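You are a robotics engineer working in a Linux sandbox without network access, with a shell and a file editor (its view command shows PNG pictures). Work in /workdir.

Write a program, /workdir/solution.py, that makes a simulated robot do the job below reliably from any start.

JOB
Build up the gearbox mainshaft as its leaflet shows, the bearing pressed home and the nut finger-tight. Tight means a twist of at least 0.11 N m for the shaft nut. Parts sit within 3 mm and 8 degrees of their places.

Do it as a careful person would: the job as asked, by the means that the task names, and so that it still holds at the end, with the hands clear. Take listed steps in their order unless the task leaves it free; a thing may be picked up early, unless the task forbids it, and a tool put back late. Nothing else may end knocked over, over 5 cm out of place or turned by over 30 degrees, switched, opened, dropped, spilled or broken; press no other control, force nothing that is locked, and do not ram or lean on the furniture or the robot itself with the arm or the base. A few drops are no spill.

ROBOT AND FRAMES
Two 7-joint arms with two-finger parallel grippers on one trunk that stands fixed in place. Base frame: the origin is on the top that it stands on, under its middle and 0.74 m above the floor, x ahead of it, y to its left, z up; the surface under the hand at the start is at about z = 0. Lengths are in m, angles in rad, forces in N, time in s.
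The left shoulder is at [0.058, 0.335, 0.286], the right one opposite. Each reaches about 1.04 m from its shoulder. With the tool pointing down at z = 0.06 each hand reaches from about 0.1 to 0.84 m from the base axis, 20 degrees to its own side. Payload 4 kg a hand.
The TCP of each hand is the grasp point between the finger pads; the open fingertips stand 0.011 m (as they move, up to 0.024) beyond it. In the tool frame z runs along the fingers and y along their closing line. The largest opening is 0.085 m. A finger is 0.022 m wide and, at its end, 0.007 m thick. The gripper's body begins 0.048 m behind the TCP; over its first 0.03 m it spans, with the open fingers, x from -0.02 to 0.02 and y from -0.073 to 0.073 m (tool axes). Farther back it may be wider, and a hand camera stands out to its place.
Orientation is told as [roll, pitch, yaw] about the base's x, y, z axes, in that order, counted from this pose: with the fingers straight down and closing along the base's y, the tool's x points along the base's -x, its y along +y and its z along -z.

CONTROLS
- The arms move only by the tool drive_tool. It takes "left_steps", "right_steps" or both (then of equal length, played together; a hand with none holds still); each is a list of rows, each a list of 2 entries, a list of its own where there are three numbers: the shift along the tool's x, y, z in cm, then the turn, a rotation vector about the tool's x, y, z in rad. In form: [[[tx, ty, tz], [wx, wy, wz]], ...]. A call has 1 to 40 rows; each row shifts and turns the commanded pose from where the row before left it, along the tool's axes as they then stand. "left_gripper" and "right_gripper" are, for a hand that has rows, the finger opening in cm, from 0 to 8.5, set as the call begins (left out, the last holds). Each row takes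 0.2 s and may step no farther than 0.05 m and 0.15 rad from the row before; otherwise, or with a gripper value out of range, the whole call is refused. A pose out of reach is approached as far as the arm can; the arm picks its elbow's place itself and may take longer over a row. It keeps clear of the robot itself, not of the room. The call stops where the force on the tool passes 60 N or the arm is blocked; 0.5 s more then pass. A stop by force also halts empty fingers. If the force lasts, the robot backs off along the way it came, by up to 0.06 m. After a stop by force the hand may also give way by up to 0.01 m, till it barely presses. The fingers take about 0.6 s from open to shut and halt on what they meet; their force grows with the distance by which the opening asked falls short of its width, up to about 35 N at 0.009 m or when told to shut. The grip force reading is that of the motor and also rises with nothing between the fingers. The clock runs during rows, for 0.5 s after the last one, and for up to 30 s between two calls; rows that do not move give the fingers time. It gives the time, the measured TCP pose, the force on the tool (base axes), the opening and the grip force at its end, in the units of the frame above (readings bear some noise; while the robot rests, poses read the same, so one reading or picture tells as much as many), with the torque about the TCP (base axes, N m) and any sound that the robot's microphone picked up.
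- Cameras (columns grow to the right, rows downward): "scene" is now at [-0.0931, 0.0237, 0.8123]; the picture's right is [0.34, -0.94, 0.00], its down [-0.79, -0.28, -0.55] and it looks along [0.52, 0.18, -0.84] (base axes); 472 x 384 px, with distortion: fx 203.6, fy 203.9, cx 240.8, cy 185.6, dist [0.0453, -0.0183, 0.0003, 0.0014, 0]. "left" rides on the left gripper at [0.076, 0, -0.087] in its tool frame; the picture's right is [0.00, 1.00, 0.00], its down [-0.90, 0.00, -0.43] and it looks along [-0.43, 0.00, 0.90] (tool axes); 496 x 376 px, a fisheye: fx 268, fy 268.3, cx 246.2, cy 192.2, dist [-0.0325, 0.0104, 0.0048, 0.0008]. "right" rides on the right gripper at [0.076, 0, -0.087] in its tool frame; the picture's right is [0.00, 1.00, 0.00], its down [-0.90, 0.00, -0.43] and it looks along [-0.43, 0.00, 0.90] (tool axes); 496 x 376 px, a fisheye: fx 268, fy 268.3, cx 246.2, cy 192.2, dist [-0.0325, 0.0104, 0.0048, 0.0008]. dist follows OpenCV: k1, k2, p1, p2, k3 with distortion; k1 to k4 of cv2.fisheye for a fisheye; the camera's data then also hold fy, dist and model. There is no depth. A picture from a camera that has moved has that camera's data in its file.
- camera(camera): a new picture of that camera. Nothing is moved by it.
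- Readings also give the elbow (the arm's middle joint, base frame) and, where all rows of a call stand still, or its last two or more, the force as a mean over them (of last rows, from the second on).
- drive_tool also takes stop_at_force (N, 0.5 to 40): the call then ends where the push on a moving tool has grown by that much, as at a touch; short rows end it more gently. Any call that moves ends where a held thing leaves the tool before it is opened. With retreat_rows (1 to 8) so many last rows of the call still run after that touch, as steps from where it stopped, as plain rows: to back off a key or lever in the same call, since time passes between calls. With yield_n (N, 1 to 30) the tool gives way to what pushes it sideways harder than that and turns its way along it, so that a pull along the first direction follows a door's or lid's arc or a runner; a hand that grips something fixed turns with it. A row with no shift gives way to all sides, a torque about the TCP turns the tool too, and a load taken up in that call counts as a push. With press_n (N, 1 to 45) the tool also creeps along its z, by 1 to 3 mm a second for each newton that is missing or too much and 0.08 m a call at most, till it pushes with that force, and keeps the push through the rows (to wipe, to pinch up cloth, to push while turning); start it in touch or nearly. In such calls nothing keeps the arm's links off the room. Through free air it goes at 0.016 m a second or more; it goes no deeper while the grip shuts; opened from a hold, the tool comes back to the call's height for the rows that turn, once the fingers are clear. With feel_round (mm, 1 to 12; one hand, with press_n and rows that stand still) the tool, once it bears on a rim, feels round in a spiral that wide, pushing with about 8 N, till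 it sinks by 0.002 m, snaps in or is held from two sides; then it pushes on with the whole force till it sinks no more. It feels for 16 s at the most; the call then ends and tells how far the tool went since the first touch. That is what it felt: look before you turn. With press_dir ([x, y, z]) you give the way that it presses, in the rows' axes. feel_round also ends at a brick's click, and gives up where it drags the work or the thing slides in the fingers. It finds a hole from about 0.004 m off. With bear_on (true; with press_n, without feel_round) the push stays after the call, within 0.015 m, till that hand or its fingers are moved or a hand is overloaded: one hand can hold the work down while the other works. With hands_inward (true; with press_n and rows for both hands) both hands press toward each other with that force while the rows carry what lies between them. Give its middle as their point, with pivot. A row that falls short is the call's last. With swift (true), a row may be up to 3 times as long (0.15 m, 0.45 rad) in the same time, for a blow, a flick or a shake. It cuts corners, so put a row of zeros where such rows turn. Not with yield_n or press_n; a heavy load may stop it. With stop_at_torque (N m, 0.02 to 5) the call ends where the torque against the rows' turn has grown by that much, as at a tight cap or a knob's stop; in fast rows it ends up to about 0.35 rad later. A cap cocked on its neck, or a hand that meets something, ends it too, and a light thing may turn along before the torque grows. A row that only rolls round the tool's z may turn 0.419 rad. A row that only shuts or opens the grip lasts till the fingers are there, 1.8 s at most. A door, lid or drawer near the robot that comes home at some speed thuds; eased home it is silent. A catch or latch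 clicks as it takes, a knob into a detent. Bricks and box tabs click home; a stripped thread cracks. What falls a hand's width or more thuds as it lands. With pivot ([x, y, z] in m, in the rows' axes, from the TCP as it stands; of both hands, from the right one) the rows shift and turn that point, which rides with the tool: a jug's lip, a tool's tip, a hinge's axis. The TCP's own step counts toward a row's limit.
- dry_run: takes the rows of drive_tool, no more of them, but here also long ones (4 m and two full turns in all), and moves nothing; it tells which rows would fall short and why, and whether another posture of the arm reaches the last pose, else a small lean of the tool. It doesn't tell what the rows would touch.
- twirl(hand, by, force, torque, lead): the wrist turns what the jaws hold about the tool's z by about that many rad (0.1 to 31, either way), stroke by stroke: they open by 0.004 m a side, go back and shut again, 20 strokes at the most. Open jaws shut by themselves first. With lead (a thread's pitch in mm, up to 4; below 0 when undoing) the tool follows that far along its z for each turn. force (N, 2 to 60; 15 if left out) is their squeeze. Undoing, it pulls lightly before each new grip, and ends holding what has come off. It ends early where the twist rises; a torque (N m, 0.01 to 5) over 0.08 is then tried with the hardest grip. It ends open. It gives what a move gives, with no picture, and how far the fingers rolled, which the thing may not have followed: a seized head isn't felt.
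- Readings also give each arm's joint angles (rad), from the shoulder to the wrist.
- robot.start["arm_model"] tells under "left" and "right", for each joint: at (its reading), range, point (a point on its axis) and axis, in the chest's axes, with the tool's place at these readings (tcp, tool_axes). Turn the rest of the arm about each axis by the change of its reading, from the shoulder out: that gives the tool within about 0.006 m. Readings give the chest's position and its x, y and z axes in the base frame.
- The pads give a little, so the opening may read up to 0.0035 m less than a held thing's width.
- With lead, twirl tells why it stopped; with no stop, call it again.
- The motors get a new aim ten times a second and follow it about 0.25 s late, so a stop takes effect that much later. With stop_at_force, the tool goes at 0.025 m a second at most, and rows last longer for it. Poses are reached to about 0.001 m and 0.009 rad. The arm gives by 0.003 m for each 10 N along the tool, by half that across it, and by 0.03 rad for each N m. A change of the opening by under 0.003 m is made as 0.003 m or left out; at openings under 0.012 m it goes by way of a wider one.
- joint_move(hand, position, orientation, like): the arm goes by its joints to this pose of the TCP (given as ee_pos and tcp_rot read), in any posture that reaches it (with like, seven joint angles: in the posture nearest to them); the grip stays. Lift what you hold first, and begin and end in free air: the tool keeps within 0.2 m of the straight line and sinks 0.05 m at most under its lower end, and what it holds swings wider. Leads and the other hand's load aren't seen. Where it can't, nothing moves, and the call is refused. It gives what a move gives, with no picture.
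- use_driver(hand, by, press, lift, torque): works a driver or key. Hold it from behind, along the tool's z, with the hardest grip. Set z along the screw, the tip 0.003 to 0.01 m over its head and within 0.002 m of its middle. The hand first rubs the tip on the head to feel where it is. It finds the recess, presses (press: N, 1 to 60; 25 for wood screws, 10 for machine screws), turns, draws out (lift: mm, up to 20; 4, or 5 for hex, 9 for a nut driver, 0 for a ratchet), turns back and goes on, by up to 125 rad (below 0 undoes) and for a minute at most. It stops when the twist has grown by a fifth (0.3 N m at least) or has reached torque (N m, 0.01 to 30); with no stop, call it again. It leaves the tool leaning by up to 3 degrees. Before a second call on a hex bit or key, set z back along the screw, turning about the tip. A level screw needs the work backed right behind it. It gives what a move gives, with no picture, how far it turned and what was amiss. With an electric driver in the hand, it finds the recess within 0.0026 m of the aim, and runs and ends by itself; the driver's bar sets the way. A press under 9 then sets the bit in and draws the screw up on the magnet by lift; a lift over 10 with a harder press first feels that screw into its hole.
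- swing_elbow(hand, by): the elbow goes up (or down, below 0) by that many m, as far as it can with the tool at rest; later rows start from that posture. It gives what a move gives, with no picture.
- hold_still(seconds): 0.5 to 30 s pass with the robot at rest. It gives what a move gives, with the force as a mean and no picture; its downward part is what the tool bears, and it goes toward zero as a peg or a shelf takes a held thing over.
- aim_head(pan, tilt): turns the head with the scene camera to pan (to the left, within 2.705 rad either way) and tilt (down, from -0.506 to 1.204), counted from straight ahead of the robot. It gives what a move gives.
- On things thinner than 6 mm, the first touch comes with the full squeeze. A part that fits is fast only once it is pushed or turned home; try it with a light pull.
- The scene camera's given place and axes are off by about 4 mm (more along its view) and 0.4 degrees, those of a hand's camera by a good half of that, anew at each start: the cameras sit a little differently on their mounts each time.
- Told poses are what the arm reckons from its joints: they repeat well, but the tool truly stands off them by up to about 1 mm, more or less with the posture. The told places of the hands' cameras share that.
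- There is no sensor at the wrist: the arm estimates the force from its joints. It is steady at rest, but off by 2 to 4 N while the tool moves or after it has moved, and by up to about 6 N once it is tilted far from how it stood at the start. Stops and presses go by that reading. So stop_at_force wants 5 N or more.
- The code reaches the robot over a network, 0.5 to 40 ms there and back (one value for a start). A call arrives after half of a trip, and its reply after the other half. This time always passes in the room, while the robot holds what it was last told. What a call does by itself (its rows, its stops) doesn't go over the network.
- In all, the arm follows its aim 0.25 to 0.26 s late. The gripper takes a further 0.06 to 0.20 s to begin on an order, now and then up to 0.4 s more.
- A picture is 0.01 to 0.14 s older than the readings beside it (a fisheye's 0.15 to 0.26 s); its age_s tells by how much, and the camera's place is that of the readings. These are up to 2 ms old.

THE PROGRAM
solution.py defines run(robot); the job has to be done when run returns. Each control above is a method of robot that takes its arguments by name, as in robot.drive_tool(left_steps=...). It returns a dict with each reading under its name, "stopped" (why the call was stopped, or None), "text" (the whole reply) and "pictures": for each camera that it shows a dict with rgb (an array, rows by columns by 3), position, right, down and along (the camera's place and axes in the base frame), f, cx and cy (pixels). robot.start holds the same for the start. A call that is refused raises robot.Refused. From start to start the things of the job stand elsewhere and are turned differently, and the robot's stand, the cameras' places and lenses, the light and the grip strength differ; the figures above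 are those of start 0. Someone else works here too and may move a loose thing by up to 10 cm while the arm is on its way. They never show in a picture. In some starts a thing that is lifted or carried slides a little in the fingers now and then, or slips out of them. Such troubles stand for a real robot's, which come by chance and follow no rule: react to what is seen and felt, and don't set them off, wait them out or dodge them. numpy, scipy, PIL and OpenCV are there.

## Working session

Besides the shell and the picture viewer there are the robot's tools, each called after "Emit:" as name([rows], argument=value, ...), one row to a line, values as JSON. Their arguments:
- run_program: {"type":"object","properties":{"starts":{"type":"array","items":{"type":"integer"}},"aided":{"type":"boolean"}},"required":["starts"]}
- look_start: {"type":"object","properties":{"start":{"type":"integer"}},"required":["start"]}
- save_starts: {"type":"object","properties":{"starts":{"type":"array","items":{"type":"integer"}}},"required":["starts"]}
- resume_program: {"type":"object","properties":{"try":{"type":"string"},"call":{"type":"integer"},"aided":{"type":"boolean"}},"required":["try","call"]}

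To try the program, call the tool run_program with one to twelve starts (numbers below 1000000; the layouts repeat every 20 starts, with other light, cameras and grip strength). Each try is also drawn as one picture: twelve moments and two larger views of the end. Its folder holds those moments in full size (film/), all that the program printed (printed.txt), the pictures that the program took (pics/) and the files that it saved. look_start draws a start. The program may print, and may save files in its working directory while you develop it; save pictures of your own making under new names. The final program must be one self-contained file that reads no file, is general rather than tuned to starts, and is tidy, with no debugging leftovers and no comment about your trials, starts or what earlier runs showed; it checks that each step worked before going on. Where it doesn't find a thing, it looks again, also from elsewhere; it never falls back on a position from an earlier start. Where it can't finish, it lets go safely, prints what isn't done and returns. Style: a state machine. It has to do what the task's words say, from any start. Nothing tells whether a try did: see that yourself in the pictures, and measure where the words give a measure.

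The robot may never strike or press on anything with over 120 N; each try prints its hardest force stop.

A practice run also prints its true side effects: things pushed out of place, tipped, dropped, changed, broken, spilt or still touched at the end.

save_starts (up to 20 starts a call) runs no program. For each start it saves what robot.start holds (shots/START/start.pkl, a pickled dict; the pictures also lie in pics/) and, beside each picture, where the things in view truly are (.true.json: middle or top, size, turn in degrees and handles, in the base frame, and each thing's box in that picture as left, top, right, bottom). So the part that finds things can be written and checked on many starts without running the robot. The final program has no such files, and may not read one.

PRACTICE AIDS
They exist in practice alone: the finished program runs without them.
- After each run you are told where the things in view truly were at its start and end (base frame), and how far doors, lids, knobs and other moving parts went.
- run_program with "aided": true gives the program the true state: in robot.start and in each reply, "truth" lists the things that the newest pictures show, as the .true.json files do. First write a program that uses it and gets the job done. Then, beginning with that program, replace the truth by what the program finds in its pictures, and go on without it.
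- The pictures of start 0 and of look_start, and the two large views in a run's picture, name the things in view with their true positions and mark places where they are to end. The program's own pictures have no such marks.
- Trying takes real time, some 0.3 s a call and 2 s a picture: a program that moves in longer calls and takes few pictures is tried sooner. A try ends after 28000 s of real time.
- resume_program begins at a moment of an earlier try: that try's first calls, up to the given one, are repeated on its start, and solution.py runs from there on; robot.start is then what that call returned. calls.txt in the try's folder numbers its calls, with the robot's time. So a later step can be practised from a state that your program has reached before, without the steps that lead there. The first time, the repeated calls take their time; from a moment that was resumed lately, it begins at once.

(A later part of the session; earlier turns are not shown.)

```bash
cd /workdir; grep -v "grasp " runs/017_start2/debug.txt | grep -E "^    |choose|finish" | cut -c1-150 | awk 'NR<75 || NR>135' | head -130
```

```text
     stand [0.366 0.003 0.196] 0.0 0.55 [0.355 0.002 0.   ] [0.14  0.269]
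[0 thrust collar] choose t=42 real=30 pic=8
     candidates [0.74, 0.74, 0.65, 0.62, 0.39, 0.34]
     look merit 0.67 [0.384 0.23  0.017] tilt 13 err [-0.8  0.9  2.4] true tilt 0
     hover merit 0.65 [0.385 0.23  0.015] tilt 0 err [-0.3  1.  -0.1] true tilt 0
     hover merit 0.67 [0.384 0.23  0.016] tilt 0 err [-0.8  1.1  1.3] true tilt 0
     closed 0.032 off [ 0.293 -0.291 -0.463] hold [-0.3 -0.  18. ] 0.002
     tip [-0.498  0.702 -0.487] 0.55
     true in hand - believed [0.6 0.2 0.7] tilt 0 turn err 22
     foot at 128.8 of 129.0 off [-0.595 -0.002 -0.   ] [0. 0. 0.] 0.0
     TRUE foot 0.058 of 0.058 OK [0.364, 0.0, 0.061] 0
[1 bronze bush] choose t=87 real=63 pic=14
     candidates [0.58, 0.48, 0.24, 0.14]
     look merit 0.58 [ 0.47  -0.069  0.019] tilt 0 err [-0.3  0.7 -1. ] true tilt 0
     hover merit 0.64 [ 0.469 -0.069  0.019] tilt 0 err [-0.5  0.6 -1.4] true tilt 0
     closed 0.026 off [0.343 0.315 0.309] hold [-0.3 -0.  11.2] 0.005
     tip [-0.277  0.625  0.808] 0.49
     true in hand - believed [ 1.   0.4 -0.8] tilt 0 turn err -23
     foot at 126.9 of 126.8 off [-0.039 -0.425 -0.002] [0. 0. 0.] 0.0
     TRUE foot 0.064 of 0.064 OK [0.365, 0.001, 0.072] 0
[2 large golden gear] choose t=127 real=93 pic=19
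     candidates [0.39, 0.08]
     look merit 0.55 [0.353 0.137 0.018] tilt 0 err [-1.2  0.1 -0.7] true tilt 0
     hover merit 0.43 [0.353 0.138 0.019] tilt 0 err [-0.8  0.9 -0. ] true tilt 0
     closed 0.058 off [-0.106  0.247 -0.481] hold [0.1 0.  5.8] 0.004
     tip [-0.308  0.84  -0.609] 0.43
     true in hand - believed [ 0.2  0.2 -0.3] tilt 1 turn err -20
     foot at 133.1 of 133.2 off [-0.571  0.66  -0.   ] [0. 0. 0.] 0.0
     TRUE foot 0.064 of 0.064 OK [0.365, 0.001, 0.071] 0
[3 thrust collar] choose t=164 real=122 pic=24
     look merit 0.72 [ 0.361 -0.222  0.014] tilt 0 err [-0.1  0.3 -0.7] true tilt 0
     hover merit 0.72 [ 0.361 -0.222  0.015] tilt 0 err [-0.2  0.4  0.1] true tilt 0
     closed 0.032 off [0.176 0.076 0.779] hold [-0.2  0.  19.2] 0.002
     tip [-0.353  0.561 -0.48 ] 0.48
     true in hand - believed [-0.1 -0.2 -0.5] tilt 0 turn err -8
     foot at 127.2 of 127.8 off [-0.197 -0.161  0.   ] [0. 0. 0.] 0.0
     TRUE foot 0.079 of 0.079 OK [0.365, 0.0, 0.082] 0
[4 double sliding gear] choose t=194 real=144 pic=29
     candidates [0.32, 0.09]
     look merit 0.39 [ 0.288 -0.191  0.031] tilt 0 err [0.8 1.  2.3] true tilt 0
     hover merit 0.3 [ 0.287 -0.191  0.029] tilt 0 err [ 0.5  0.6 -0.3] true tilt 0
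     closed 0.04 off [-0.099  0.23  -0.118] hold [0.2 0.  9.3] -0.005
     tip [-0.6  0.1 -1.9] 0.54
     true in hand - believed [-0.3 -0.2  0.1] tilt 0 turn err 0
     foot at 109.9 of 109.7 off [ 0.057  0.038 -0.   ] [0. 0. 0.] 0.0
     TRUE foot 0.085 of 0.085 OK [0.365, 0.0, 0.102] 0
[5 thrust collar] choose t=239 real=184 pic=34
     look merit 0.59 [ 0.46  -0.234  0.022] tilt 0 err [0.2 1.  0.1] true tilt 0
     hover merit 0.55 [ 0.46  -0.234  0.022] tilt 0 err [ 0.2  1.  -0. ] true tilt 0
     closed 0.031 off [ 0.108  0.034 -0.47 ] hold [-0.1  0.  17.9] -0.002
     tip [-0.7  0.9  0.1] 0.5
     true in hand - believed [0.5 0.7 0.2] tilt 0 turn err 30
     foot at 129.4 of 129.1 off [ 0.106  0.389 -0.   ] [0. 0. 0.] 0.0
     TRUE foot 0.119 of 0.119 OK [0.365, 0.0, 0.122] 0
[6 bronze bush] choose t=271 real=207 pic=39
     look merit 0.57 [ 0.511 -0.202  0.008] tilt 0 err [0.3 1.3 0.1] true tilt 0
     hover merit 0.48 [ 0.511 -0.202  0.007] tilt 0 err [-0.4  0.8 -0.7] true tilt 0
     hover merit 0.51 [ 0.511 -0.202  0.008] tilt 0 err [-0.1  1.2 -0.2] true tilt 0
     hover merit 0.51 [ 0.511 -0.203  0.008] tilt 0 err [0.2 0.1 0.1] true tilt 0
     look merit 0.54 [ 0.511 -0.202  0.008] tilt 0 err [ 0.3  0.8 -0.1] true tilt 0
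     hover merit 0.53 [ 0.51  -0.202  0.007] tilt 0 err [-0.5  0.5 -1.2] true tilt 0
     hover merit 0.53 [ 0.51  -0.203  0.008] tilt 0 err [-0.6  0.3 -0.1] true tilt 0
     hover merit 0.52 [ 0.511 -0.202  0.007] tilt 0 err [ 0.   0.9 -1.4] true tilt 0
     look merit 0.55 [ 0.511 -0.201  0.008] tilt 0 err [-0.3  1.8 -0. ] true tilt 0
     hover merit 0.5 [ 0.511 -0.203  0.008] tilt 0 err [-0.1  0.5  0.3] true tilt 0
     hover merit 0.5 [ 0.511 -0.203  0.009] tilt 0 err [-0.3  0.4  0.5] true tilt 0
     hover merit 0.51 [ 0.511 -0.202  0.007] tilt 0 err [ 0.1  0.7 -0.8] true tilt 0
     look merit 0.54 [ 0.511 -0.202  0.008] tilt 0 err [0.2 1.5 0.2] true tilt 0
     hover merit 0.51 [ 0.51  -0.202  0.006] tilt 0 err [-0.5  1.4 -1.8] true tilt 0
     hover merit 0.48 [ 0.511 -0.203  0.009] tilt 0 err [-0.4  0.3  1. ] true tilt 0
     hover merit 0.51 [ 0.51  -0.202  0.007] tilt 0 err [-0.6  1.5 -1.3] true tilt 0
     look merit 0.55 [ 0.511 -0.201  0.007] tilt 0 err [ 0.2  1.8 -1.4] true tilt 0
     hover merit 0.46 [ 0.51  -0.202  0.006] tilt 0 err [-0.5  0.8 -1.9] true tilt 0
     hover merit 0.45 [ 0.51  -0.203  0.008] tilt 0 err [-1.2  0.1 -0.1] true tilt 0
     foot at 180.2 of 173.0 off [ 0.054  0.361 -0.003] [0. 0. 0.] 0.0
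     foot at 181.0 of 173.0 off [ 0.554  0.222 -0.001] [0.001 0.001 0.   ] 0.0
     foot at 173.2 of 173.0 off [ 0.354 -0.678 -0.   ] [-0.001  0.001  0.   ] 0.0
     TRUE foot 0.173 of 0.173 OK [0.365, 0.0, 0.178] 0
[12 shaft nut] choose t=762 real=582 pic=93
     candidates [0.68, 0.24, 0.23, 0.23, 0.21, 0.21]
     look merit 0.5 [0.483 0.046 0.013] tilt 0 err [-1.1  0.3 -5.2] true tilt 0
     hover merit 0.59 [0.482 0.046 0.016] tilt 0 err [-1.7  0.1 -2. ] true tilt 0
     closed 0.022 off [-0.389  0.053  0.202] hold [ 0.1  0.  16.3] -0.002
     tip [-0.2  1.8  4.5] 0.5
     true in hand - believed [ 1.4  0.4 -1.5] tilt 0 turn err 0
     foot at 190.0 of 192.0 off [-0.032  0.189 -0.001] [0. 0. 0.] 0.0
     twirl 5.1 None ['fingers rolled: 15.533']
     twirl 8.7 None ['fingers rolled: 12.566']
     twirl 13.5 the twist at the wrist rose to the torque asked for ['fingers rolled: 12.113']
     TRUE foot 0.183 of 0.183 OK [0.365, 0.0, 0.188] 0
[13 shaft nut] finish t=999 real=896 pic=98
```

```bash
cd /workdir; grep -A14 "^\[6 .*choose" runs/017_start2/debug.txt | cut -c1-150; grep -E "tip |in hand|foot|press|!|closed" runs/017_start2/debug.txt | tail -42 | head -32 | cut -c1-130
```

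```text
[6 bronze bush] choose t=271 real=207 pic=39
[6 bronze bush] inspect t=271 real=207 pic=39
     grasp right [ 0.508 -0.202  0.027] heading 0.26 tilt 0.4 lean 0.4 cost 4.7
     look merit 0.57 [ 0.511 -0.202  0.008] tilt 0 err [0.3 1.3 0.1] true tilt 0
[6 bronze bush] approach t=280 real=214 pic=40
     grasp right [ 0.513 -0.202  0.03 ] heading 0.0 tilt 0.2 lean 0.2 cost 4.5
     hover merit 0.48 [ 0.511 -0.202  0.007] tilt 0 err [-0.4  0.8 -0.7] true tilt 0
     grasp right [ 0.508 -0.203  0.028] heading 0.26 tilt 0.4 lean 0.4 cost 4.6
     hover merit 0.51 [ 0.511 -0.202  0.008] tilt 0 err [-0.1  1.2 -0.2] true tilt 0
     grasp right [ 0.508 -0.203  0.029] heading 0.26 tilt 0.4 lean 0.4 cost 4.6
     hover merit 0.51 [ 0.511 -0.203  0.008] tilt 0 err [0.2 0.1 0.1] true tilt 0
[6 bronze bush] inspect t=310 real=234 pic=43
     grasp right [ 0.513 -0.203  0.03 ] heading 0.0 tilt 0.2 lean 0.2 cost 4.5
     look merit 0.54 [ 0.511 -0.202  0.008] tilt 0 err [ 0.3  0.8 -0.1] true tilt 0
[6 bronze bush] approach t=321 real=242 pic=44
     closed 0.026 off [-0.197 -0.039 -0.028] hold [ 0.2 -0.  10.9] 0.003
     tip [0.6 0.6 2.9] 0.47
     true in hand - believed [ 0.1  0.6 -0.5] tilt 0 turn err 25
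     foot at 127.9 of 127.1 off [ 0.072 -0.23  -0.   ] [0. 0. 0.] 0.0
     TRUE foot 0.125 of 0.125 OK [0.365, 0.0, 0.132] 0
     closed 0.052 off [ 0.038 -0.373 -0.524] hold [ 0.2 -0.   7. ] 0.0
     tip [-1.7  0.7 -2.2] 0.47
     true in hand - believed [-0.5  0.1  0.6] tilt 0 turn err -15
     foot at 131.5 of 132.0 off [ 0.9 -0.3 -0. ] [0. 0. 0.] 0.0
     TRUE foot 0.125 of 0.125 OK [0.364, 0.0, 0.132] 0
     closed 0.038 off [-0.8   0.65  0.1 ] hold [ 3.7 -0.  11.1] -0.197
     closed 0.036 off [ 0.073  0.282 -0.179] hold [ 0.1 -0.   9.6] -0.007
     tip [-1.   0.7 -1.6] 0.4
     true in hand - believed [-0.3  0.7 -0.8] tilt 0 turn err 0
     foot at 140.7 of 140.0 off [ 0.422 -0.246  0.   ] [0. 0. 0.] 0.0
     TRUE foot 0.14 of 0.14 OK [0.365, 0.0, 0.147] 0
     closed 0.031 off [0.556 0.265 0.23 ] hold [-0.5  0.  18.7] -0.005
     tip [-0.296  0.825  0.11 ] 0.42
     true in hand - believed [ 1.2  0.7 -0.7] tilt 0 turn err -30
     foot at 152.7 of 154.0 off [-0.21  -0.225  0.   ] [0. 0. 0.] 0.0
     TRUE foot 0.154 of 0.154 OK [0.365, 0.0, 0.157] 0
     closed 0.042 off [ 0.216 -0.231 -0.517] hold [-0.1 -0.  11.7] 0.002
     tip [-1.3  1.2 -1. ] 0.42
     true in hand - believed [ 0.6 -0.1  1.3] tilt 0 turn err 6
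     foot at 164.8 of 163.0 off [ 0.505 -0.358 -0.   ] [0. 0. 0.] 0.0
[10 ball bearing] press t=707 real=530 pic=87
     ! [0.363 0.002 0.197]  ['heard: snap']
     pressed 35 [-0.226  0.642  0.534]
     ! [0.363 0.002 0.197] stopped in row 2 (right hand): the held thing left the tool; the commanded pose is now the measured one
     TRUE foot 0.162 of 0.162 OK [0.365, 0.0, 0.167] 0
     closed 0.023 off [0.3 1.  0.4] hold [-0.3  0.  15.5] 0.0
     tip [-0.517  0.639 -0.452] 0.49
```

```bash
cd /workdir/dev; ls -la; cat build.sh; wc -l p*.py dbg.py; ls ../runs | tail -5
```

```text
total 302388
drwxr-xr-x 2 agent agent      4096 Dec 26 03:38 .
drwxr-xr-x 8 agent agent      4096 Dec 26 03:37 ..
-rw-r--r-- 1 agent agent 224887103 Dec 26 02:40 acc.pkl
-rw-r--r-- 1 agent agent      2519 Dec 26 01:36 base.py
-rwxr-xr-x 1 agent agent       414 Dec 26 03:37 build.sh
-rw-r--r-- 1 agent agent      2473 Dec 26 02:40 cal.pkl
-rw-r--r-- 1 agent agent    102590 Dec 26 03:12 close.pkl
-rw-r--r-- 1 agent agent      2258 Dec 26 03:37 dbg.py
-rw-r--r-- 1 agent agent      1416 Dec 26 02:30 ds.py
-rw-r--r-- 1 agent agent       303 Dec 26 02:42 dsx.py
-rw-r--r-- 1 agent agent      2353 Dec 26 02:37 fd.pkl
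-rw-r--r-- 1 agent agent  82806429 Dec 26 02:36 fing.pkl
-rw-r--r-- 1 agent agent      1822 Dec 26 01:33 geo.py
-rw-r--r-- 1 agent agent       903 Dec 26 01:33 mont.py
-rw-r--r-- 1 agent agent    807494 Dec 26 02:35 obs.pkl
-rw-r--r-- 1 agent agent      1755 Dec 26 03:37 p0_head.py
-rw-r--r-- 1 agent agent      5520 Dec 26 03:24 p1_view.py
-rw-r--r-- 1 agent agent      6929 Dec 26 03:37 p2_kinds.py
-rw-r--r-- 1 agent agent      5543 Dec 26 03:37 p3_arm.py
-rw-r--r-- 1 agent agent     11432 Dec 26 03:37 p4_find.py
-rw-r--r-- 1 agent agent      4776 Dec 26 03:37 p5_plan.py
-rw-r--r-- 1 agent agent     20750 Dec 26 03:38 p6_job.py
-rwxr-xr-x 1 agent agent       247 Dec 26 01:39 pr.sh
-rw-r--r-- 1 agent agent    770828 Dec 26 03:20 surv.pkl
-rw-r--r-- 1 agent agent      5212 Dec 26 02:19 t_data.py
-rw-r--r-- 1 agent agent       358 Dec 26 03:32 t_dry.py
-rw-r--r-- 1 agent agent      3720 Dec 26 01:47 t_mech.py
-rw-r--r-- 1 agent agent       901 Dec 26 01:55 t_nut.py
-rw-r--r-- 1 agent agent      1631 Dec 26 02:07 t_nut2.py
-rw-r--r-- 1 agent agent      1705 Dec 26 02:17 t_survey.py
-rw-r--r-- 1 agent agent       645 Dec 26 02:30 v1.py
-rw-r--r-- 1 agent agent      3754 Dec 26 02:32 x1.py
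-rw-r--r-- 1 agent agent       764 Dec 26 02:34 x2.py
-rw-r--r-- 1 agent agent      1028 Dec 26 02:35 x3.py
-rw-r--r-- 1 agent agent       574 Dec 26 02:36 x4.py
-rw-r--r-- 1 agent agent      2008 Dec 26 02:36 x5.py
-rw-r--r-- 1 agent agent       796 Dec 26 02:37 x6.py
-rw-r--r-- 1 agent agent      1551 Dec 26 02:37 x7.py
-rw-r--r-- 1 agent agent      2444 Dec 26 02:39 x8.py
-rw-r--r-- 1 agent agent      2036 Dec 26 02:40 x9.py
-rw-r--r-- 1 agent agent       469 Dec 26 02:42 y1.py
-rw-r--r-- 1 agent agent      2044 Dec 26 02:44 y2.py
-rw-r--r-- 1 agent agent       297 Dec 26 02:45 z1.py
-rw-r--r-- 1 agent agent      1291 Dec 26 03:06 z10.py
-rw-r--r-- 1 agent agent       417 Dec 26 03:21 z11.py
-rw-r--r-- 1 agent agent      1588 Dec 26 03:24 z12.py
-rw-r--r-- 1 agent agent      1252 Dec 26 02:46 z2.py
-rw-r--r-- 1 agent agent      1027 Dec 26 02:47 z3.py
-rw-r--r-- 1 agent agent       950 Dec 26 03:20 z4.py
-rw-r--r-- 1 agent agent      1322 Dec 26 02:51 z5.py
-rw-r--r-- 1 agent agent      1415 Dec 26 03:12 z6.py
-rw-r--r-- 1 agent agent       783 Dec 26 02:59 z7.py
-rw-r--r-- 1 agent agent       412 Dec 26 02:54 z8.py
-rw-r--r-- 1 agent agent       920 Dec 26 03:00 z9.py
-rw-r--r-- 1 agent agent       614 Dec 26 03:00 zv.py
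#!/bin/bash
cd /workdir/dev
if [ "$1" = final ]; then
  cat p0_head.py p1_view.py p2_kinds.py p4_find.py p3_arm.py p5_plan.py p6_job.py | grep -v '#DBG' | sed 's/^#FIN//' > ../solution.py
else
  cat p0_head.py dbg.py p1_view.py p2_kinds.py p4_find.py p3_arm.py p5_plan.py p6_job.py $2 > ../solution.py
fi
python3 -m py_compile ../solution.py && wc -l ../solution.py; python3 -m pyflakes ../solution.py 2>/dev/null
   61 p0_head.py
  105 p1_view.py
  128 p2_kinds.py
  110 p3_arm.py
  210 p4_find.py
   85 p5_plan.py
  385 p6_job.py
   28 dbg.py
 1112 total
014_start58
014_start59
015_start1
016_start2
017_start2
```

```bash
cd /workdir/dev; cat p0_head.py p1_view.py p2_kinds.py
```

```text
"""Builds up the gearbox mainshaft as its leaflet shows."""
from collections import namedtuple
from copy import copy
from functools import cached_property
from itertools import islice, product

import cv2
import numpy as np
from scipy.spatial.transform import Rotation

UP = np.array([0.0, 0.0, 1.0])
HAND_CAMERA = np.array([0.076, 0.0, -0.087])
HAND_CAMERA_AXES = np.array([[0.0, 1.0, 0.0], [-0.9026, 0.0, -0.4305], [-0.4305, 0.0, 0.9026]]).T
WRIST_TO_TCP = 0.309
MAT_TOP, SHAFT_TOP, TALLEST = 0.012, 0.196, 0.27
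CARRY_HEIGHT, LOWEST_OVER_SHAFT = 0.25, 0.153
WIDE_OPEN = 0.085
NUT_PITCH, NUT_TWIST = 1.5, 0.25
LYING = 0.35


def unit(v):
    return v / np.linalg.norm(v)


def wrap(angle, period=2 * np.pi):
    return (angle + period / 2) % period - period / 2


def rotation(vector):
    return Rotation.from_rotvec(vector).as_matrix()


def rotation_vector(matrix):
    return Rotation.from_matrix(matrix).as_rotvec()


def swing(start, end):
    """The shortest rotation vector that takes one direction to another."""
    axis = np.cross(start, end)
    size = np.linalg.norm(axis)
    return axis * np.arctan2(size, start @ end) / max(size, 1e-12)


def tool_axes(heading, tilt=0.0):
    """Fingers down, camera toward heading; tilt swings the fingers to the camera's side."""
    return rotation(UP * heading) @ np.diag([1.0, -1.0, -1.0]) @ rotation([0.0, tilt, 0.0])


def split_axes(axes):
    """The heading of a tool's camera, and the swing of its fingers from straight down."""
    lean = swing(-UP, axes[:, 2])
    x = rotation(-lean) @ axes[:, 0]
    return np.arctan2(x[1], x[0]), lean


def fingertip(opening):
    """How far the fingertips stand beyond the TCP."""
    return np.sqrt(0.0567 ** 2 - (opening / 2 - 0.0055) ** 2) - 0.0323


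def sample(image, pixels):
    """Reads an image at any array of (column, row); outside it reads 0."""
    flat = pixels.reshape(-1, 2).astype(np.float32)
    padded = np.concatenate([flat, np.zeros((-len(flat) % 1024, 2), np.float32)]).reshape(-1, 1024, 2)
    values = cv2.remap(image, padded, None, cv2.INTER_LINEAR).reshape((-1,) + image.shape[2:])
    return values[:len(flat)].reshape(pixels.shape[:-1] + image.shape[2:])


def blur(image, sigma):
    return cv2.GaussianBlur(image, (0, 0), sigma)


def disc(radius):
    span = np.arange(-int(radius), int(radius) + 1)
    return (np.hypot(span, span[:, None]) <= radius + 0.3).astype(np.uint8)


def largest_patch(mask):
    count, labels = cv2.connectedComponents(np.uint8(mask))
    return labels == 1 + np.argmax(np.bincount(labels.ravel(), minlength=count + 1)[1:])


def tint(rgb):
    """Redness and blueness against green, and brightness, all as logarithms."""
    red, green, blue = np.moveaxis(np.log(rgb + 4), -1, 0)
    return np.stack([red - green, blue - green, (red + green + blue) / 3], -1)


def camera_axes(picture):
    left, _, right = np.linalg.svd(np.array([picture["right"], picture["down"], picture["along"]], float).T)
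    return left @ right


class View:
    """A picture with its camera's geometry; tool is the pose of the hand that carries the camera."""

    def __init__(self, picture, origin, axes, tool=None):
        self.rgb = np.asarray(picture["rgb"], np.float32)
        self.origin, self.axes, self.tool = np.asarray(origin, float), axes, tool
        self.focus = np.float32([picture["f"], picture["fy"]])
        self.middle = np.float32([picture["cx"], picture["cy"]])
        self.lens, self.fisheye = [float(k) for k in picture["dist"]], picture["model"] == "fisheye"

    def project(self, points):
        local = (points - self.origin).astype(np.float32) @ self.axes.astype(np.float32)
        off = np.sqrt(local[..., 0] ** 2 + local[..., 1] ** 2) + 1e-9
        k = self.lens
        if self.fisheye:
            angle = np.arctan2(off, local[..., 2])
            square = angle ** 2
            radius = angle * (1 + square * (k[0] + square * (k[1] + square * (k[2] + square * k[3]))))
        else:
            slope = np.minimum(off / np.maximum(local[..., 2], 1e-6), 1.7)
            radius = slope * (1 + slope ** 2 * (k[0] + slope ** 2 * k[1]))
        return local[..., :2] * (radius / off)[..., None] * self.focus + self.middle

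    def shows(self, points):
        """Whether points lie well inside the picture and not behind the open gripper."""
        inside = np.abs(self.project(points) - self.middle) < (225, 168)
        position, axes = self.tool
        eye, ray = (self.origin - position) @ axes, (points - self.origin) @ axes
        crossing = eye + ray * ((0.011 - eye[0]) / np.minimum(ray[..., :1], -1e-6))
        hidden = (crossing[..., 2] < 0.02) & (np.abs(crossing[..., 1]) > 0.027) | (crossing[..., 2] < -0.022)
        return inside.all(-1) & ~hidden

    @cached_property
    def edges(self):
        """Strength and doubled direction of the colour edges at twice the picture's size: sharp and blurred."""
        image = blur(cv2.resize(np.sqrt(self.rgb + 8), None, fx=2, fy=2, interpolation=cv2.INTER_CUBIC), 1.0)
        across, down = cv2.Sobel(image, cv2.CV_32F, 1, 0), cv2.Sobel(image, cv2.CV_32F, 0, 1)
        xx, yy, xy = (np.einsum("ijk,ijk->ij", a, b) for a, b in ((across, across), (down, down), (across, down)))
        energy = xx + yy
        scale = 0.3 * energy + blur(energy, 4) + 6 * np.median(energy[::4, ::4]) + 1e-3
        sharp = np.dstack([xx - yy, 2 * xy]) / scale[..., None]
        return sharp, blur(sharp, 1.6)

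    def follows(self, lines, coarse=False):
        """How well each piece of these polylines runs along an edge: near 1 on one, below 0 across one."""
        pixels = 2 * self.project(lines) + 0.5
        step = np.diff(pixels, axis=-2)
        edge = sample(self.edges[coarse], pixels[..., :-1, :] + step / 2)
        x, y = step[..., 0], step[..., 1]
        return np.tanh((edge[..., 0] * (y * y - x * x) - 2 * edge[..., 1] * x * y) / (x * x + y * y + 1e-6))

    @cached_property
    def ground(self):
        """Three layers: where the picture shows bare mat or bench, where bare mat, and how bright the ground is."""
        colour = tint(blur(self.rgb, 0.8))
        red, blue, light = np.moveaxis(colour, -1, 0)
        lit, masks = light > np.percentile(light, 75) - 1.1, []
        for guess, spread in (((red < -0.2) & (blue < 0.05), (0.13, 0.12)),
                              ((red > 0.05) & (red < 0.45) & (blue < -0.2) & (blue > -0.8), (0.12, 0.19))):
            usual = np.median(colour[guess & lit], 0) if (guess & lit).sum() > 2000 else np.full(3, 9.0)
            mask = fitting = lit & (np.hypot((red - usual[0]) / spread[0], (blue - usual[1]) / spread[1]) < 1)
            for _ in range(2):
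                share = fitting.astype(np.float32)
                level = blur(light * share, 9) / (blur(share, 9) + 1e-3)
                fitting = mask & (light - level > -0.24) & (light - level < 0.2)
            fitting = cv2.morphologyEx(fitting.astype(np.uint8), cv2.MORPH_OPEN, disc(2))
            _, labels, sizes, _ = cv2.connectedComponentsWithStats(fitting, connectivity=4)
            masks.append(fitting * (sizes[labels, cv2.CC_STAT_AREA] > 1500))
        bare = np.float32(masks[0] | masks[1])
        return np.dstack([bare, masks[0], blur(light * bare, 20) / (blur(bare, 20) + 1e-3)]).astype(np.float32)


def pairwise(items):
    return zip(items, items[1:])


def ring(radius, z=0.0, count=24):
    """A closed polyline round the z axis; the radius is a number or a function of the angle."""
    angle = np.linspace(0, 2 * np.pi, count + 1)
    radius = radius(angle) if callable(radius) else radius
    return np.stack([radius * np.cos(angle), radius * np.sin(angle), z + 0 * angle], -1)


def circle(radius, depth=0.0, weight=1.0):
    """A rim, in mm: its exact line, a line that holds at any turn, and the weights of the two."""
    return ring(radius, -depth, 48), ring(radius, -depth, 20), weight, weight


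def toothed(root, tip, teeth, depth=0.0, weight=1.0):
    middle, steep = (root + tip) / 2, 30 / teeth
    exact = ring(lambda a: middle + (tip - middle) * np.clip(steep * np.cos(teeth * a), -1, 1), -depth, max(6 * teeth, 96))
    return exact, ring(middle, -depth, 36), weight, weight * (-0.7 if tip - root > 2 else 1)


def hexagon(flats):
    exact = ring(lambda a: flats / 2 / np.cos(a % (np.pi / 3) - np.pi / 6), 0, 48)
    return exact, ring(0.52 * flats, 0, 20), 1.0, 1.0


def edge(start, end):
    line = np.linspace(start, end, 12)[1:-1]
    return line, line, 1.0, 1.0


class Outline:
    """Rims strung into one polyline, with a weight for each piece of it."""

    def __init__(self, rims):
        self.lines, self.weights = [], []
        for coarse in (0, 1):
            lines = [rim[coarse] for rim in rims]
            weights = np.concatenate([np.r_[np.full(len(line) - 1, rim[2 + coarse] / (len(line) - 1)), 0]
                                      for line, rim in zip(lines, rims)])[:-1]
            self.lines.append(np.vstack(lines) / 1000)
            self.weights.append(weights / np.abs(weights).sum())

    def match(self, views, tops, axes, coarse=False):
        """The mean match over the views, for each of many poses."""
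        lines = tops[:, None] + self.lines[coarse] @ np.swapaxes(axes, -1, -2)
        return np.mean([view.follows(lines, coarse) @ self.weights[coarse] for view in views], 0)


class Kind:
    """A kind of part. Sizes are given in mm; its poses are those of the middle of its top face."""

    def __init__(self, name, radius, height, face, colour, least, rims, period=0, grip=None, perch=0):
        self.name, self.radius, self.height, self.face = name, radius / 1000, height / 1000, face / 1000
        self.grip, self.perch = 2 * (grip or radius) / 1000, perch / 1000
        self.outline, self.period, self.colour = Outline(rims), np.radians(period), colour
        self.least = least
        self.ends = Outline([circle(grip or radius)]), Outline([circle(radius, height)])
        self.body = np.vstack([ring(self.grip / 2 - 0.003, 0, 12), ring(self.radius - 0.003, -self.height, 12)])

    def see_through(self, views, tops, axes):
        """A penalty for bare ground that shows where the part would be."""
        points = tops[:, None] + self.body @ np.swapaxes(axes, -1, -2)
        return self.radius / 0.04 * np.mean([sample(view.ground, view.project(points))[..., 0] for view in views], (0, 2))

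    def match_lying(self, views, tops, axes, coarse):
        """The match of a part on its side: both of its ends and both of its flanks have to show."""
        axis, along = axes[:, :, 2], np.linspace(0, self.height, 6)[:, None]
        sides = [np.cross(axis, tops - view.origin) for view in views]
        sides = [self.radius * side / np.linalg.norm(side, axis=1, keepdims=True) for side in sides]
        flanks = [np.mean([view.follows((tops + sign * side)[:, None] - along * axis[:, None], coarse).mean(1)
                           for view, side in zip(views, sides)], 0) for sign in (-1, 1)]
        scores = np.array(flanks + [end.match(views, tops, axes, coarse) for end in self.ends])
        return (scores.mean(0) + scores.min(0)) / 2


STEEL, BRONZE, RED = (0.02, -0.14), (0.15, -0.48), (0.8, -0.1)
SPLINES = toothed(8.8, 10.3, 6)
COLLAR = Kind("thrust collar", 16, 6, 13.5, STEEL, 0.4, [circle(10.8), circle(16)], perch=7)
BUSH = Kind("bronze bush", 13, 15, 11.7, BRONZE, 0.2, [circle(10.5), circle(12.85), circle(13, 15, 0.4)])
GOLDEN = Kind("large golden gear", 29, 14, 19, BRONZE, 0.1,
              [circle(13.4), circle(21.8, 0, 0.6), toothed(25.6, 29.5, 27)], 360 / 27)
BLACK = Kind("black gear", 26, 14, 16, STEEL, 0.3,
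             [circle(13.3, 1), circle(17.8, 0, 0.4), circle(19.2, 0, 0.4), toothed(22.4, 26.2, 24)], 15)
DOUBLE = Kind("double sliding gear", 25, 34, 12.4, STEEL, 0.05,
              [SPLINES, circle(14.5, 0, 0.7), toothed(17.5, 21.5, 18, 4), toothed(21, 25, 22, 18, 0.5)], 180, grip=20.5)
SMALL = Kind("small splined gear", 19, 14, 13, STEEL, 0.4, [SPLINES, toothed(15.3, 19.3, 16)], 180)
BEARING = Kind("ball bearing", 21, 11, 14.3, RED, 0.3, [circle(7.7), circle(10.9), circle(17.6), circle(21.1)])
SLEEVE = Kind("seal sleeve", 11.5, 10, 9.6, STEEL, 0.28, [circle(7.9), circle(11.5), circle(11.5, 10, 0.4)])
NUT = Kind("shaft nut", 12, 11, 8.8, STEEL, 0.33, [circle(6.3), hexagon(21.6)], 60, grip=11)
KINDS = (COLLAR, BUSH, GOLDEN, BLACK, DOUBLE, SMALL, BEARING, SLEEVE, NUT)
SPLINED = (DOUBLE, SMALL)
TIP = Outline([circle(6), circle(7.5, 14, 0.5), circle(6, 14, 0.25)])
PLATE = Outline([edge(*ends) for ends in pairwise(ring(52 * 2 ** 0.5, -170, 8)[[1, 3, 5, 7, 1]])])
PAD = np.array([[8.95, 50.5, 0.6], [8.95, 50.6, 9.6], [8.95, 42.5, 9.6], [-10.15, 42.5, 9.6], [-10.15, 42.25, -18.4]])
OPEN_PADS = Outline([edge(*ends) for side in (-1, 1) for ends in pairwise(PAD * [1, side, 1])])


def climb(merit, start, spread, rounds=8, count=90):
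    """The values near start with the most merit; merit takes many rows of values at once."""
    random, free = np.random.default_rng(0), np.array(spread) > 0
    best = np.array(start, float)
    mean, shape = best[free], np.diag(np.array(spread)[free])
    for _ in range(rounds):
        rows = np.tile(best, (count, 1))
        rows[1:, free] = mean + random.normal(size=(count - 1, len(mean))) @ shape
        merits = merit(rows)
        elite = rows[np.argsort(-merits)[:count // 6]]
        best, mean = elite[0], elite[:, free].mean(0)
        shape = np.linalg.cholesky(0.25 * shape.T @ shape + np.cov(elite[:, free].T)).T
    return best, merits.max()


def lattice(reach, step, size=2):
    span = np.arange(-int(reach / step), int(reach / step) + 1) * step
    points = np.stack(np.meshgrid(*[span] * size), -1).reshape(-1, size)
    return points[np.linalg.norm(points, axis=1) <= reach]


def find_eye(pictures):
    """Where a hand's camera truly sits, from the open pads in its pictures."""
    view = View(dict(pictures[0], rgb=np.mean([picture["rgb"] for picture in pictures], 0)), HAND_CAMERA, HAND_CAMERA_AXES)
    shifts = lattice(0.011, 0.0008, 3)
    start = shifts[OPEN_PADS.match([view], shifts, np.eye(3), True).argmax()]
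    return HAND_CAMERA - climb(lambda rows: OPEN_PADS.match([view], rows, np.eye(3)), start, [0.0006] * 3)[0]
```

```bash
cd /workdir/dev; cat p4_find.py
```

```text
class Bench:
    """What a survey shows from above: the mat, where things stand, and how high they may be."""
    STEP, LEVELS = 0.002, (0.012, 0.022, 0.034, 0.05, 0.07, 0.095, 0.125, 0.16, 0.21)

    def __init__(self, views):
        self.views = views
        middle = np.mean([view.origin[1] for view in views])
        self.cells = np.stack(np.meshgrid(np.arange(-0.06, 0.8, self.STEP), middle + np.arange(-0.7, 0.7, self.STEP),
                                          MAT_TOP, indexing="ij"), -1)[:, :, 0]
        seen = np.array([view.shows(self.cells) for view in views])
        bare, mat = np.moveaxis([sample(view.ground, view.project(self.cells)) for view in views], -1, 0)[:2] * seen
        self.clutter = (1 - (bare.max(0) + bare.sum(0) / np.maximum(seen.sum(0), 1)) / 2).astype(np.float32)
        self.surveyed = seen.any(0)
        green = np.uint8((mat.max(0) > 0.5) & ((bare - mat).max(0) < 0.5))
        points = self.cells[largest_patch(cv2.morphologyEx(green, cv2.MORPH_OPEN, disc(3)))]
        centre, size, turn = cv2.minAreaRect(np.float32(1000 * points[:, :2]))
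        self.mat_centre, self.mat_half = np.r_[centre, 0] / 1000, np.array(size) / 2000 + 0.001
        self.mat_axes = rotation(UP * np.radians(turn))
        self.heights = np.full(self.cells.shape[:2], TALLEST, np.float32)
        for view in views:
            self.carve(view)

    def carve(self, view):
        """Nothing stands as high as a point through which the bare ground is seen."""
        for level in self.LEVELS:
            unknown = self.heights > level
            points = self.cells[unknown] + UP * (level - MAT_TOP)
            clear = view.shows(points) & (sample(view.ground, view.project(points))[:, 0] > 0.5)
            self.heights[unknown] = np.where(clear, level * (level > MAT_TOP), self.heights[unknown])

    def clear(self, place, radius):
        emptied = self.around(place, radius) & (self.heights < TALLEST)
        self.heights[emptied] = self.clutter[emptied] = 0.0

    def around(self, place, radius):
        return np.linalg.norm(self.cells[..., :2] - place[:2], axis=-1) < radius

    def under(self, layer, points):
        """The values of a map at the cells under these points."""
        index = np.rint((points - self.cells[0, 0]) / self.STEP).astype(int)
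        return layer[np.clip(index[..., 0], 0, len(layer) - 1), np.clip(index[..., 1], 0, layer.shape[1] - 1)]

    def off_mat(self, points):
        """How far points lie outside the mat's edge; below 0 on the mat."""
        return (np.abs(((points - self.mat_centre) @ self.mat_axes)[..., :2]) - self.mat_half).max(-1)

    def outward(self, point):
        """The way out over the mat's edge that is nearest to a point."""
        local = ((point - self.mat_centre) @ self.mat_axes)[:2]
        side = np.argmax(np.abs(local) - self.mat_half)
        return self.mat_axes[:, side] * np.sign(local[side])

    def floor(self, points):
        return np.where(self.off_mat(points) < 0, MAT_TOP, 0.0)

    def views_of(self, place):
        showing = [view for view in self.views if view.shows(place)]
        return sorted(showing, key=lambda view: np.linalg.norm(view.origin - place))[:3]

    def roundness(self, radius):
        """How much each cell looks like the middle of a free-standing thing of this radius."""
        inner, outer = (np.float32(disc(r / self.STEP)) for r in (radius, radius + 0.008))
        body, both = (cv2.filter2D(self.clutter, -1, kernel) for kernel in (inner, outer))
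        return (body / inner.sum() - (both - body) / (outer.sum() - inner.sum())) * self.surveyed

    def places(self, kind, count):
        """The places that look most like a part of this kind."""
        score = self.roundness(kind.radius)
        likely = score > 0.06
        tops = self.cells[likely] + UP * (self.floor(self.cells[likely]) + kind.height - MAT_TOP)[:, None]
        total, weight = np.zeros(len(tops)), np.full(len(tops), 0.3)
        for view in self.views:
            shown = view.shows(tops)
            if shown.any():
                total[shown] += kind.outline.match([view], tops[shown], np.eye(3), True)
                weight[shown] += 1
        score[likely] += 1.5 * np.maximum(total / weight, 0.0)
        peaks = likely & (score == cv2.dilate(score, disc(7)))
        return self.cells[peaks][np.argsort(-score[peaks])[:count]]


def find_stand(views, places):
    """The place of the shaft's tip, the turn of its plate and their match, from the plate's outline."""
    def merits(rows, coarse=False):
        tips = np.c_[rows[:, :2], np.full(len(rows), SHAFT_TOP)]
        return PLATE.match(views, tips, rotation(rows[:, 2:] * UP), coarse)

    rows = np.array([[*place[:2], turn] for place in places for turn in np.arange(-7, 8) * np.pi / 30])
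    fits = [climb(merits, row, [0.002, 0.002, 0.03]) for row in rows[np.argsort(-merits(rows, True))[:4]]]
    row, merit = max(fits, key=lambda fit: fit[1])
    return np.r_[row[:2], SHAFT_TOP], row[2], merit


def find_tip(views, guess):
    """The middle of the shaft's end face, and its match."""
    spots = guess + lattice(0.007, 0.001, 3)
    start = spots[np.argmax(TIP.match(views, spots, np.eye(3), True) - 8 * np.abs(spots[:, 2] - guess[2]))]
    return climb(lambda rows: TIP.match(views, rows, np.eye(3)), start, [0.0005, 0.0005, 0.001])


def pose_axes(values):
    """Axes from rows of lean about x, lean about y and turn."""
    return rotation(values * [1, 1, 0]) @ rotation(values * UP)


class Sighting:
    """The pose of a part that fits some views best, searched for round a place."""

    def __init__(self, kind, views, bench, place, reach):
        self.kind, self.views, self.bench = kind, views, bench
        self.step = np.mean([np.linalg.norm(view.origin - place) for view in views]) / 130
        self.spots = np.c_[place[:2] + lattice(reach, self.step), np.zeros(len(lattice(reach, self.step)))]
        starts = [self.scan([np.zeros(3)], 1, lift) for lift in {0.0, kind.perch}]
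        starts.append(self.scan(np.vstack([ring(tilt, count=12)[1:] for tilt in (0.22, 0.44, 0.7)]), 2))
        if abs(bench.off_mat(place)) < kind.radius + reach:
            starts.append(self.scan([self.propped()], 1))
        if kind.radius < 1.2 * kind.height:
            starts.append(self.scan(ring(np.pi / 2, count=24)[1:], 2))
        fits = [self.refine(row) for row in np.vstack(starts)]
        self.fits = [(row, merit, self.doubt(row)) for row, merit in fits]
        self.merit, values = max(((merit - self.doubt(row), row) for row, merit in fits), key=lambda fit: fit[0])
        self.values = values
        self.top, self.axes, self.tilt = values[:3], pose_axes(values[3:]), np.linalg.norm(values[3:5])
        self.centre = self.top - kind.height / 2 * self.axes[:, 2]

    def stood_at(self, spot):
        """The same part, upright on a spot."""
        part = copy(self)
        part.top, part.centre = spot + UP * self.kind.height, spot + UP * self.kind.height / 2
        part.axes, part.tilt = np.eye(3), 0.0
        return part

    def vanished(self, view):
        """Whether a view shows next to nothing of the part."""
        alone = copy(self)
        alone.views = [view]
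        return alone.merits(self.values[None])[0] < min(0.4 * self.merit, self.kind.least - 0.15)

    def propped(self):
        """For each spot, the lean of a part there that rests on the bench and on the mat's edge."""
        off, tilt = self.bench.off_mat(self.spots), 0.3
        for _ in range(6):
            run = off - self.kind.height / 2 * np.sin(tilt) + self.kind.radius * np.cos(tilt)
            tilt = np.minimum(np.arctan2(MAT_TOP, run), 0.9)
        return np.cross(UP, self.bench.outward(self.spots[0])) * tilt[:, None]

    def gap(self, tops, axes):
        """How far a part's lowest point is above the ground."""
        rim = tops[:, None] + ring(self.kind.radius - 0.002, -self.kind.height, 12) @ np.swapaxes(axes, -1, -2)
        return (rim[..., 2] - self.bench.floor(rim)).min(1) - 0.002 * np.hypot(*axes[:, :2, 2].T)

    def unpropped(self, tops, axis):
        """How far the underside of a leaning part is from lying on the mat's edge."""
        feet, outward = tops - self.kind.height * axis, self.bench.outward(tops[0])
        off = self.bench.off_mat(feet)
        height = feet[:, 2] + off * (axis @ outward) / axis[:, 2] - MAT_TOP
        return (np.abs(height) + self.kind.radius * np.abs(axis @ np.cross(UP, outward))
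                + np.maximum(np.abs(off) - self.kind.radius, 0.0) + (axis @ outward < 0.15))

    def merits(self, rows, coarse=False):
        kind, tops, axes = self.kind, rows[:, :3], pose_axes(rows[:, 3:])
        gap, axis = self.gap(tops, axes), axes[:, :, 2]
        misfit = 12 * np.maximum(np.maximum(-gap, gap - kind.perch) - 0.0015, 0.0) + kind.see_through(self.views, tops, axes)
        if axis[0, 2] < LYING:
            return kind.match_lying(self.views, tops, axes, coarse) - misfit - 0.3 * np.abs(axis[:, 2])
        if rows[0, 3:5].any():
            misfit += np.clip(20 * (self.unpropped(tops, axis) - 0.0015), 0.0, 0.07)
        facing = np.mean([axis @ unit(view.origin - tops[0]) for view in self.views], 0)
        return kind.outline.match(self.views, tops, axes, coarse) - misfit - np.maximum(0.35 - facing, 0.0) * 3

    def scan(self, leans, count, lift=0.0):
        """The best few poses at rest on the spots, one for each lean."""
        best = []
        for lean in leans:
            rows = np.c_[self.spots, lean + 0 * self.spots]
            axes = pose_axes(rows[:, 3:])
            rows[:, :3] += self.kind.height / 2 * axes[:, :, 2]
            rows[:, 2] += lift - self.gap(rows[:, :3], axes)
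            merits = self.merits(rows, True)
            best.append((merits.max(), rows[merits.argmax()]))
        return [row for _, row in sorted(best, key=lambda start: -start[0])[:count]]

    def refine(self, row):
        lean = 0.05 * row[3:5].any()
        spread = np.array([self.step / 2, self.step / 2, 0.0015, lean, lean, 0.0])
        row, _ = climb(lambda rows: self.merits(rows, True), row, spread, 4)
        if self.kind.period:
            turns = np.arange(0, self.kind.period, min(self.kind.period / 6, 0.04))
            rows = row + np.outer(turns, [0, 0, 0, 0, 0, 1])
            row, spread[5] = rows[self.merits(rows).argmax()], 0.04
        return climb(self.merits, row, 0.7 * spread)

    def doubt(self, row):
        """What speaks against a pose besides its edges: the colour, a crowded rim, a bright bore."""
        kind, axes = self.kind, pose_axes(row[3:])

        def seen(layer, radius, depth=0.0):
            points = row[:3] + ring(radius, -depth) @ axes.T
            return np.array([sample(getattr(view, layer), view.project(points)) for view in self.views])

        lying = axes[2, 2] < LYING
        skin = (0.5 * kind.radius, kind.height / 2) if lying else (kind.face,)
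        colour = tint(seen("rgb", *skin).mean(1)).mean(0)[:2]
        doubt = 1.5 * max(np.linalg.norm(colour - kind.colour) - 0.13 - 0.2 * np.linalg.norm(kind.colour), 0.0)
        halo = np.maximum(*[seen("ground", kind.radius + 0.005, depth) for depth in (0.0, kind.height)])
        doubt += 0.25 * (1 - halo[..., 0].mean())
        glow = np.mean(tint(seen("rgb", 0.003).mean(1))[:, 2] - halo[..., 2].mean(1))
        return doubt + (0.08 if lying else 0.0 if kind.perch else 0.5 * max(glow + 0.2, 0.0))
```

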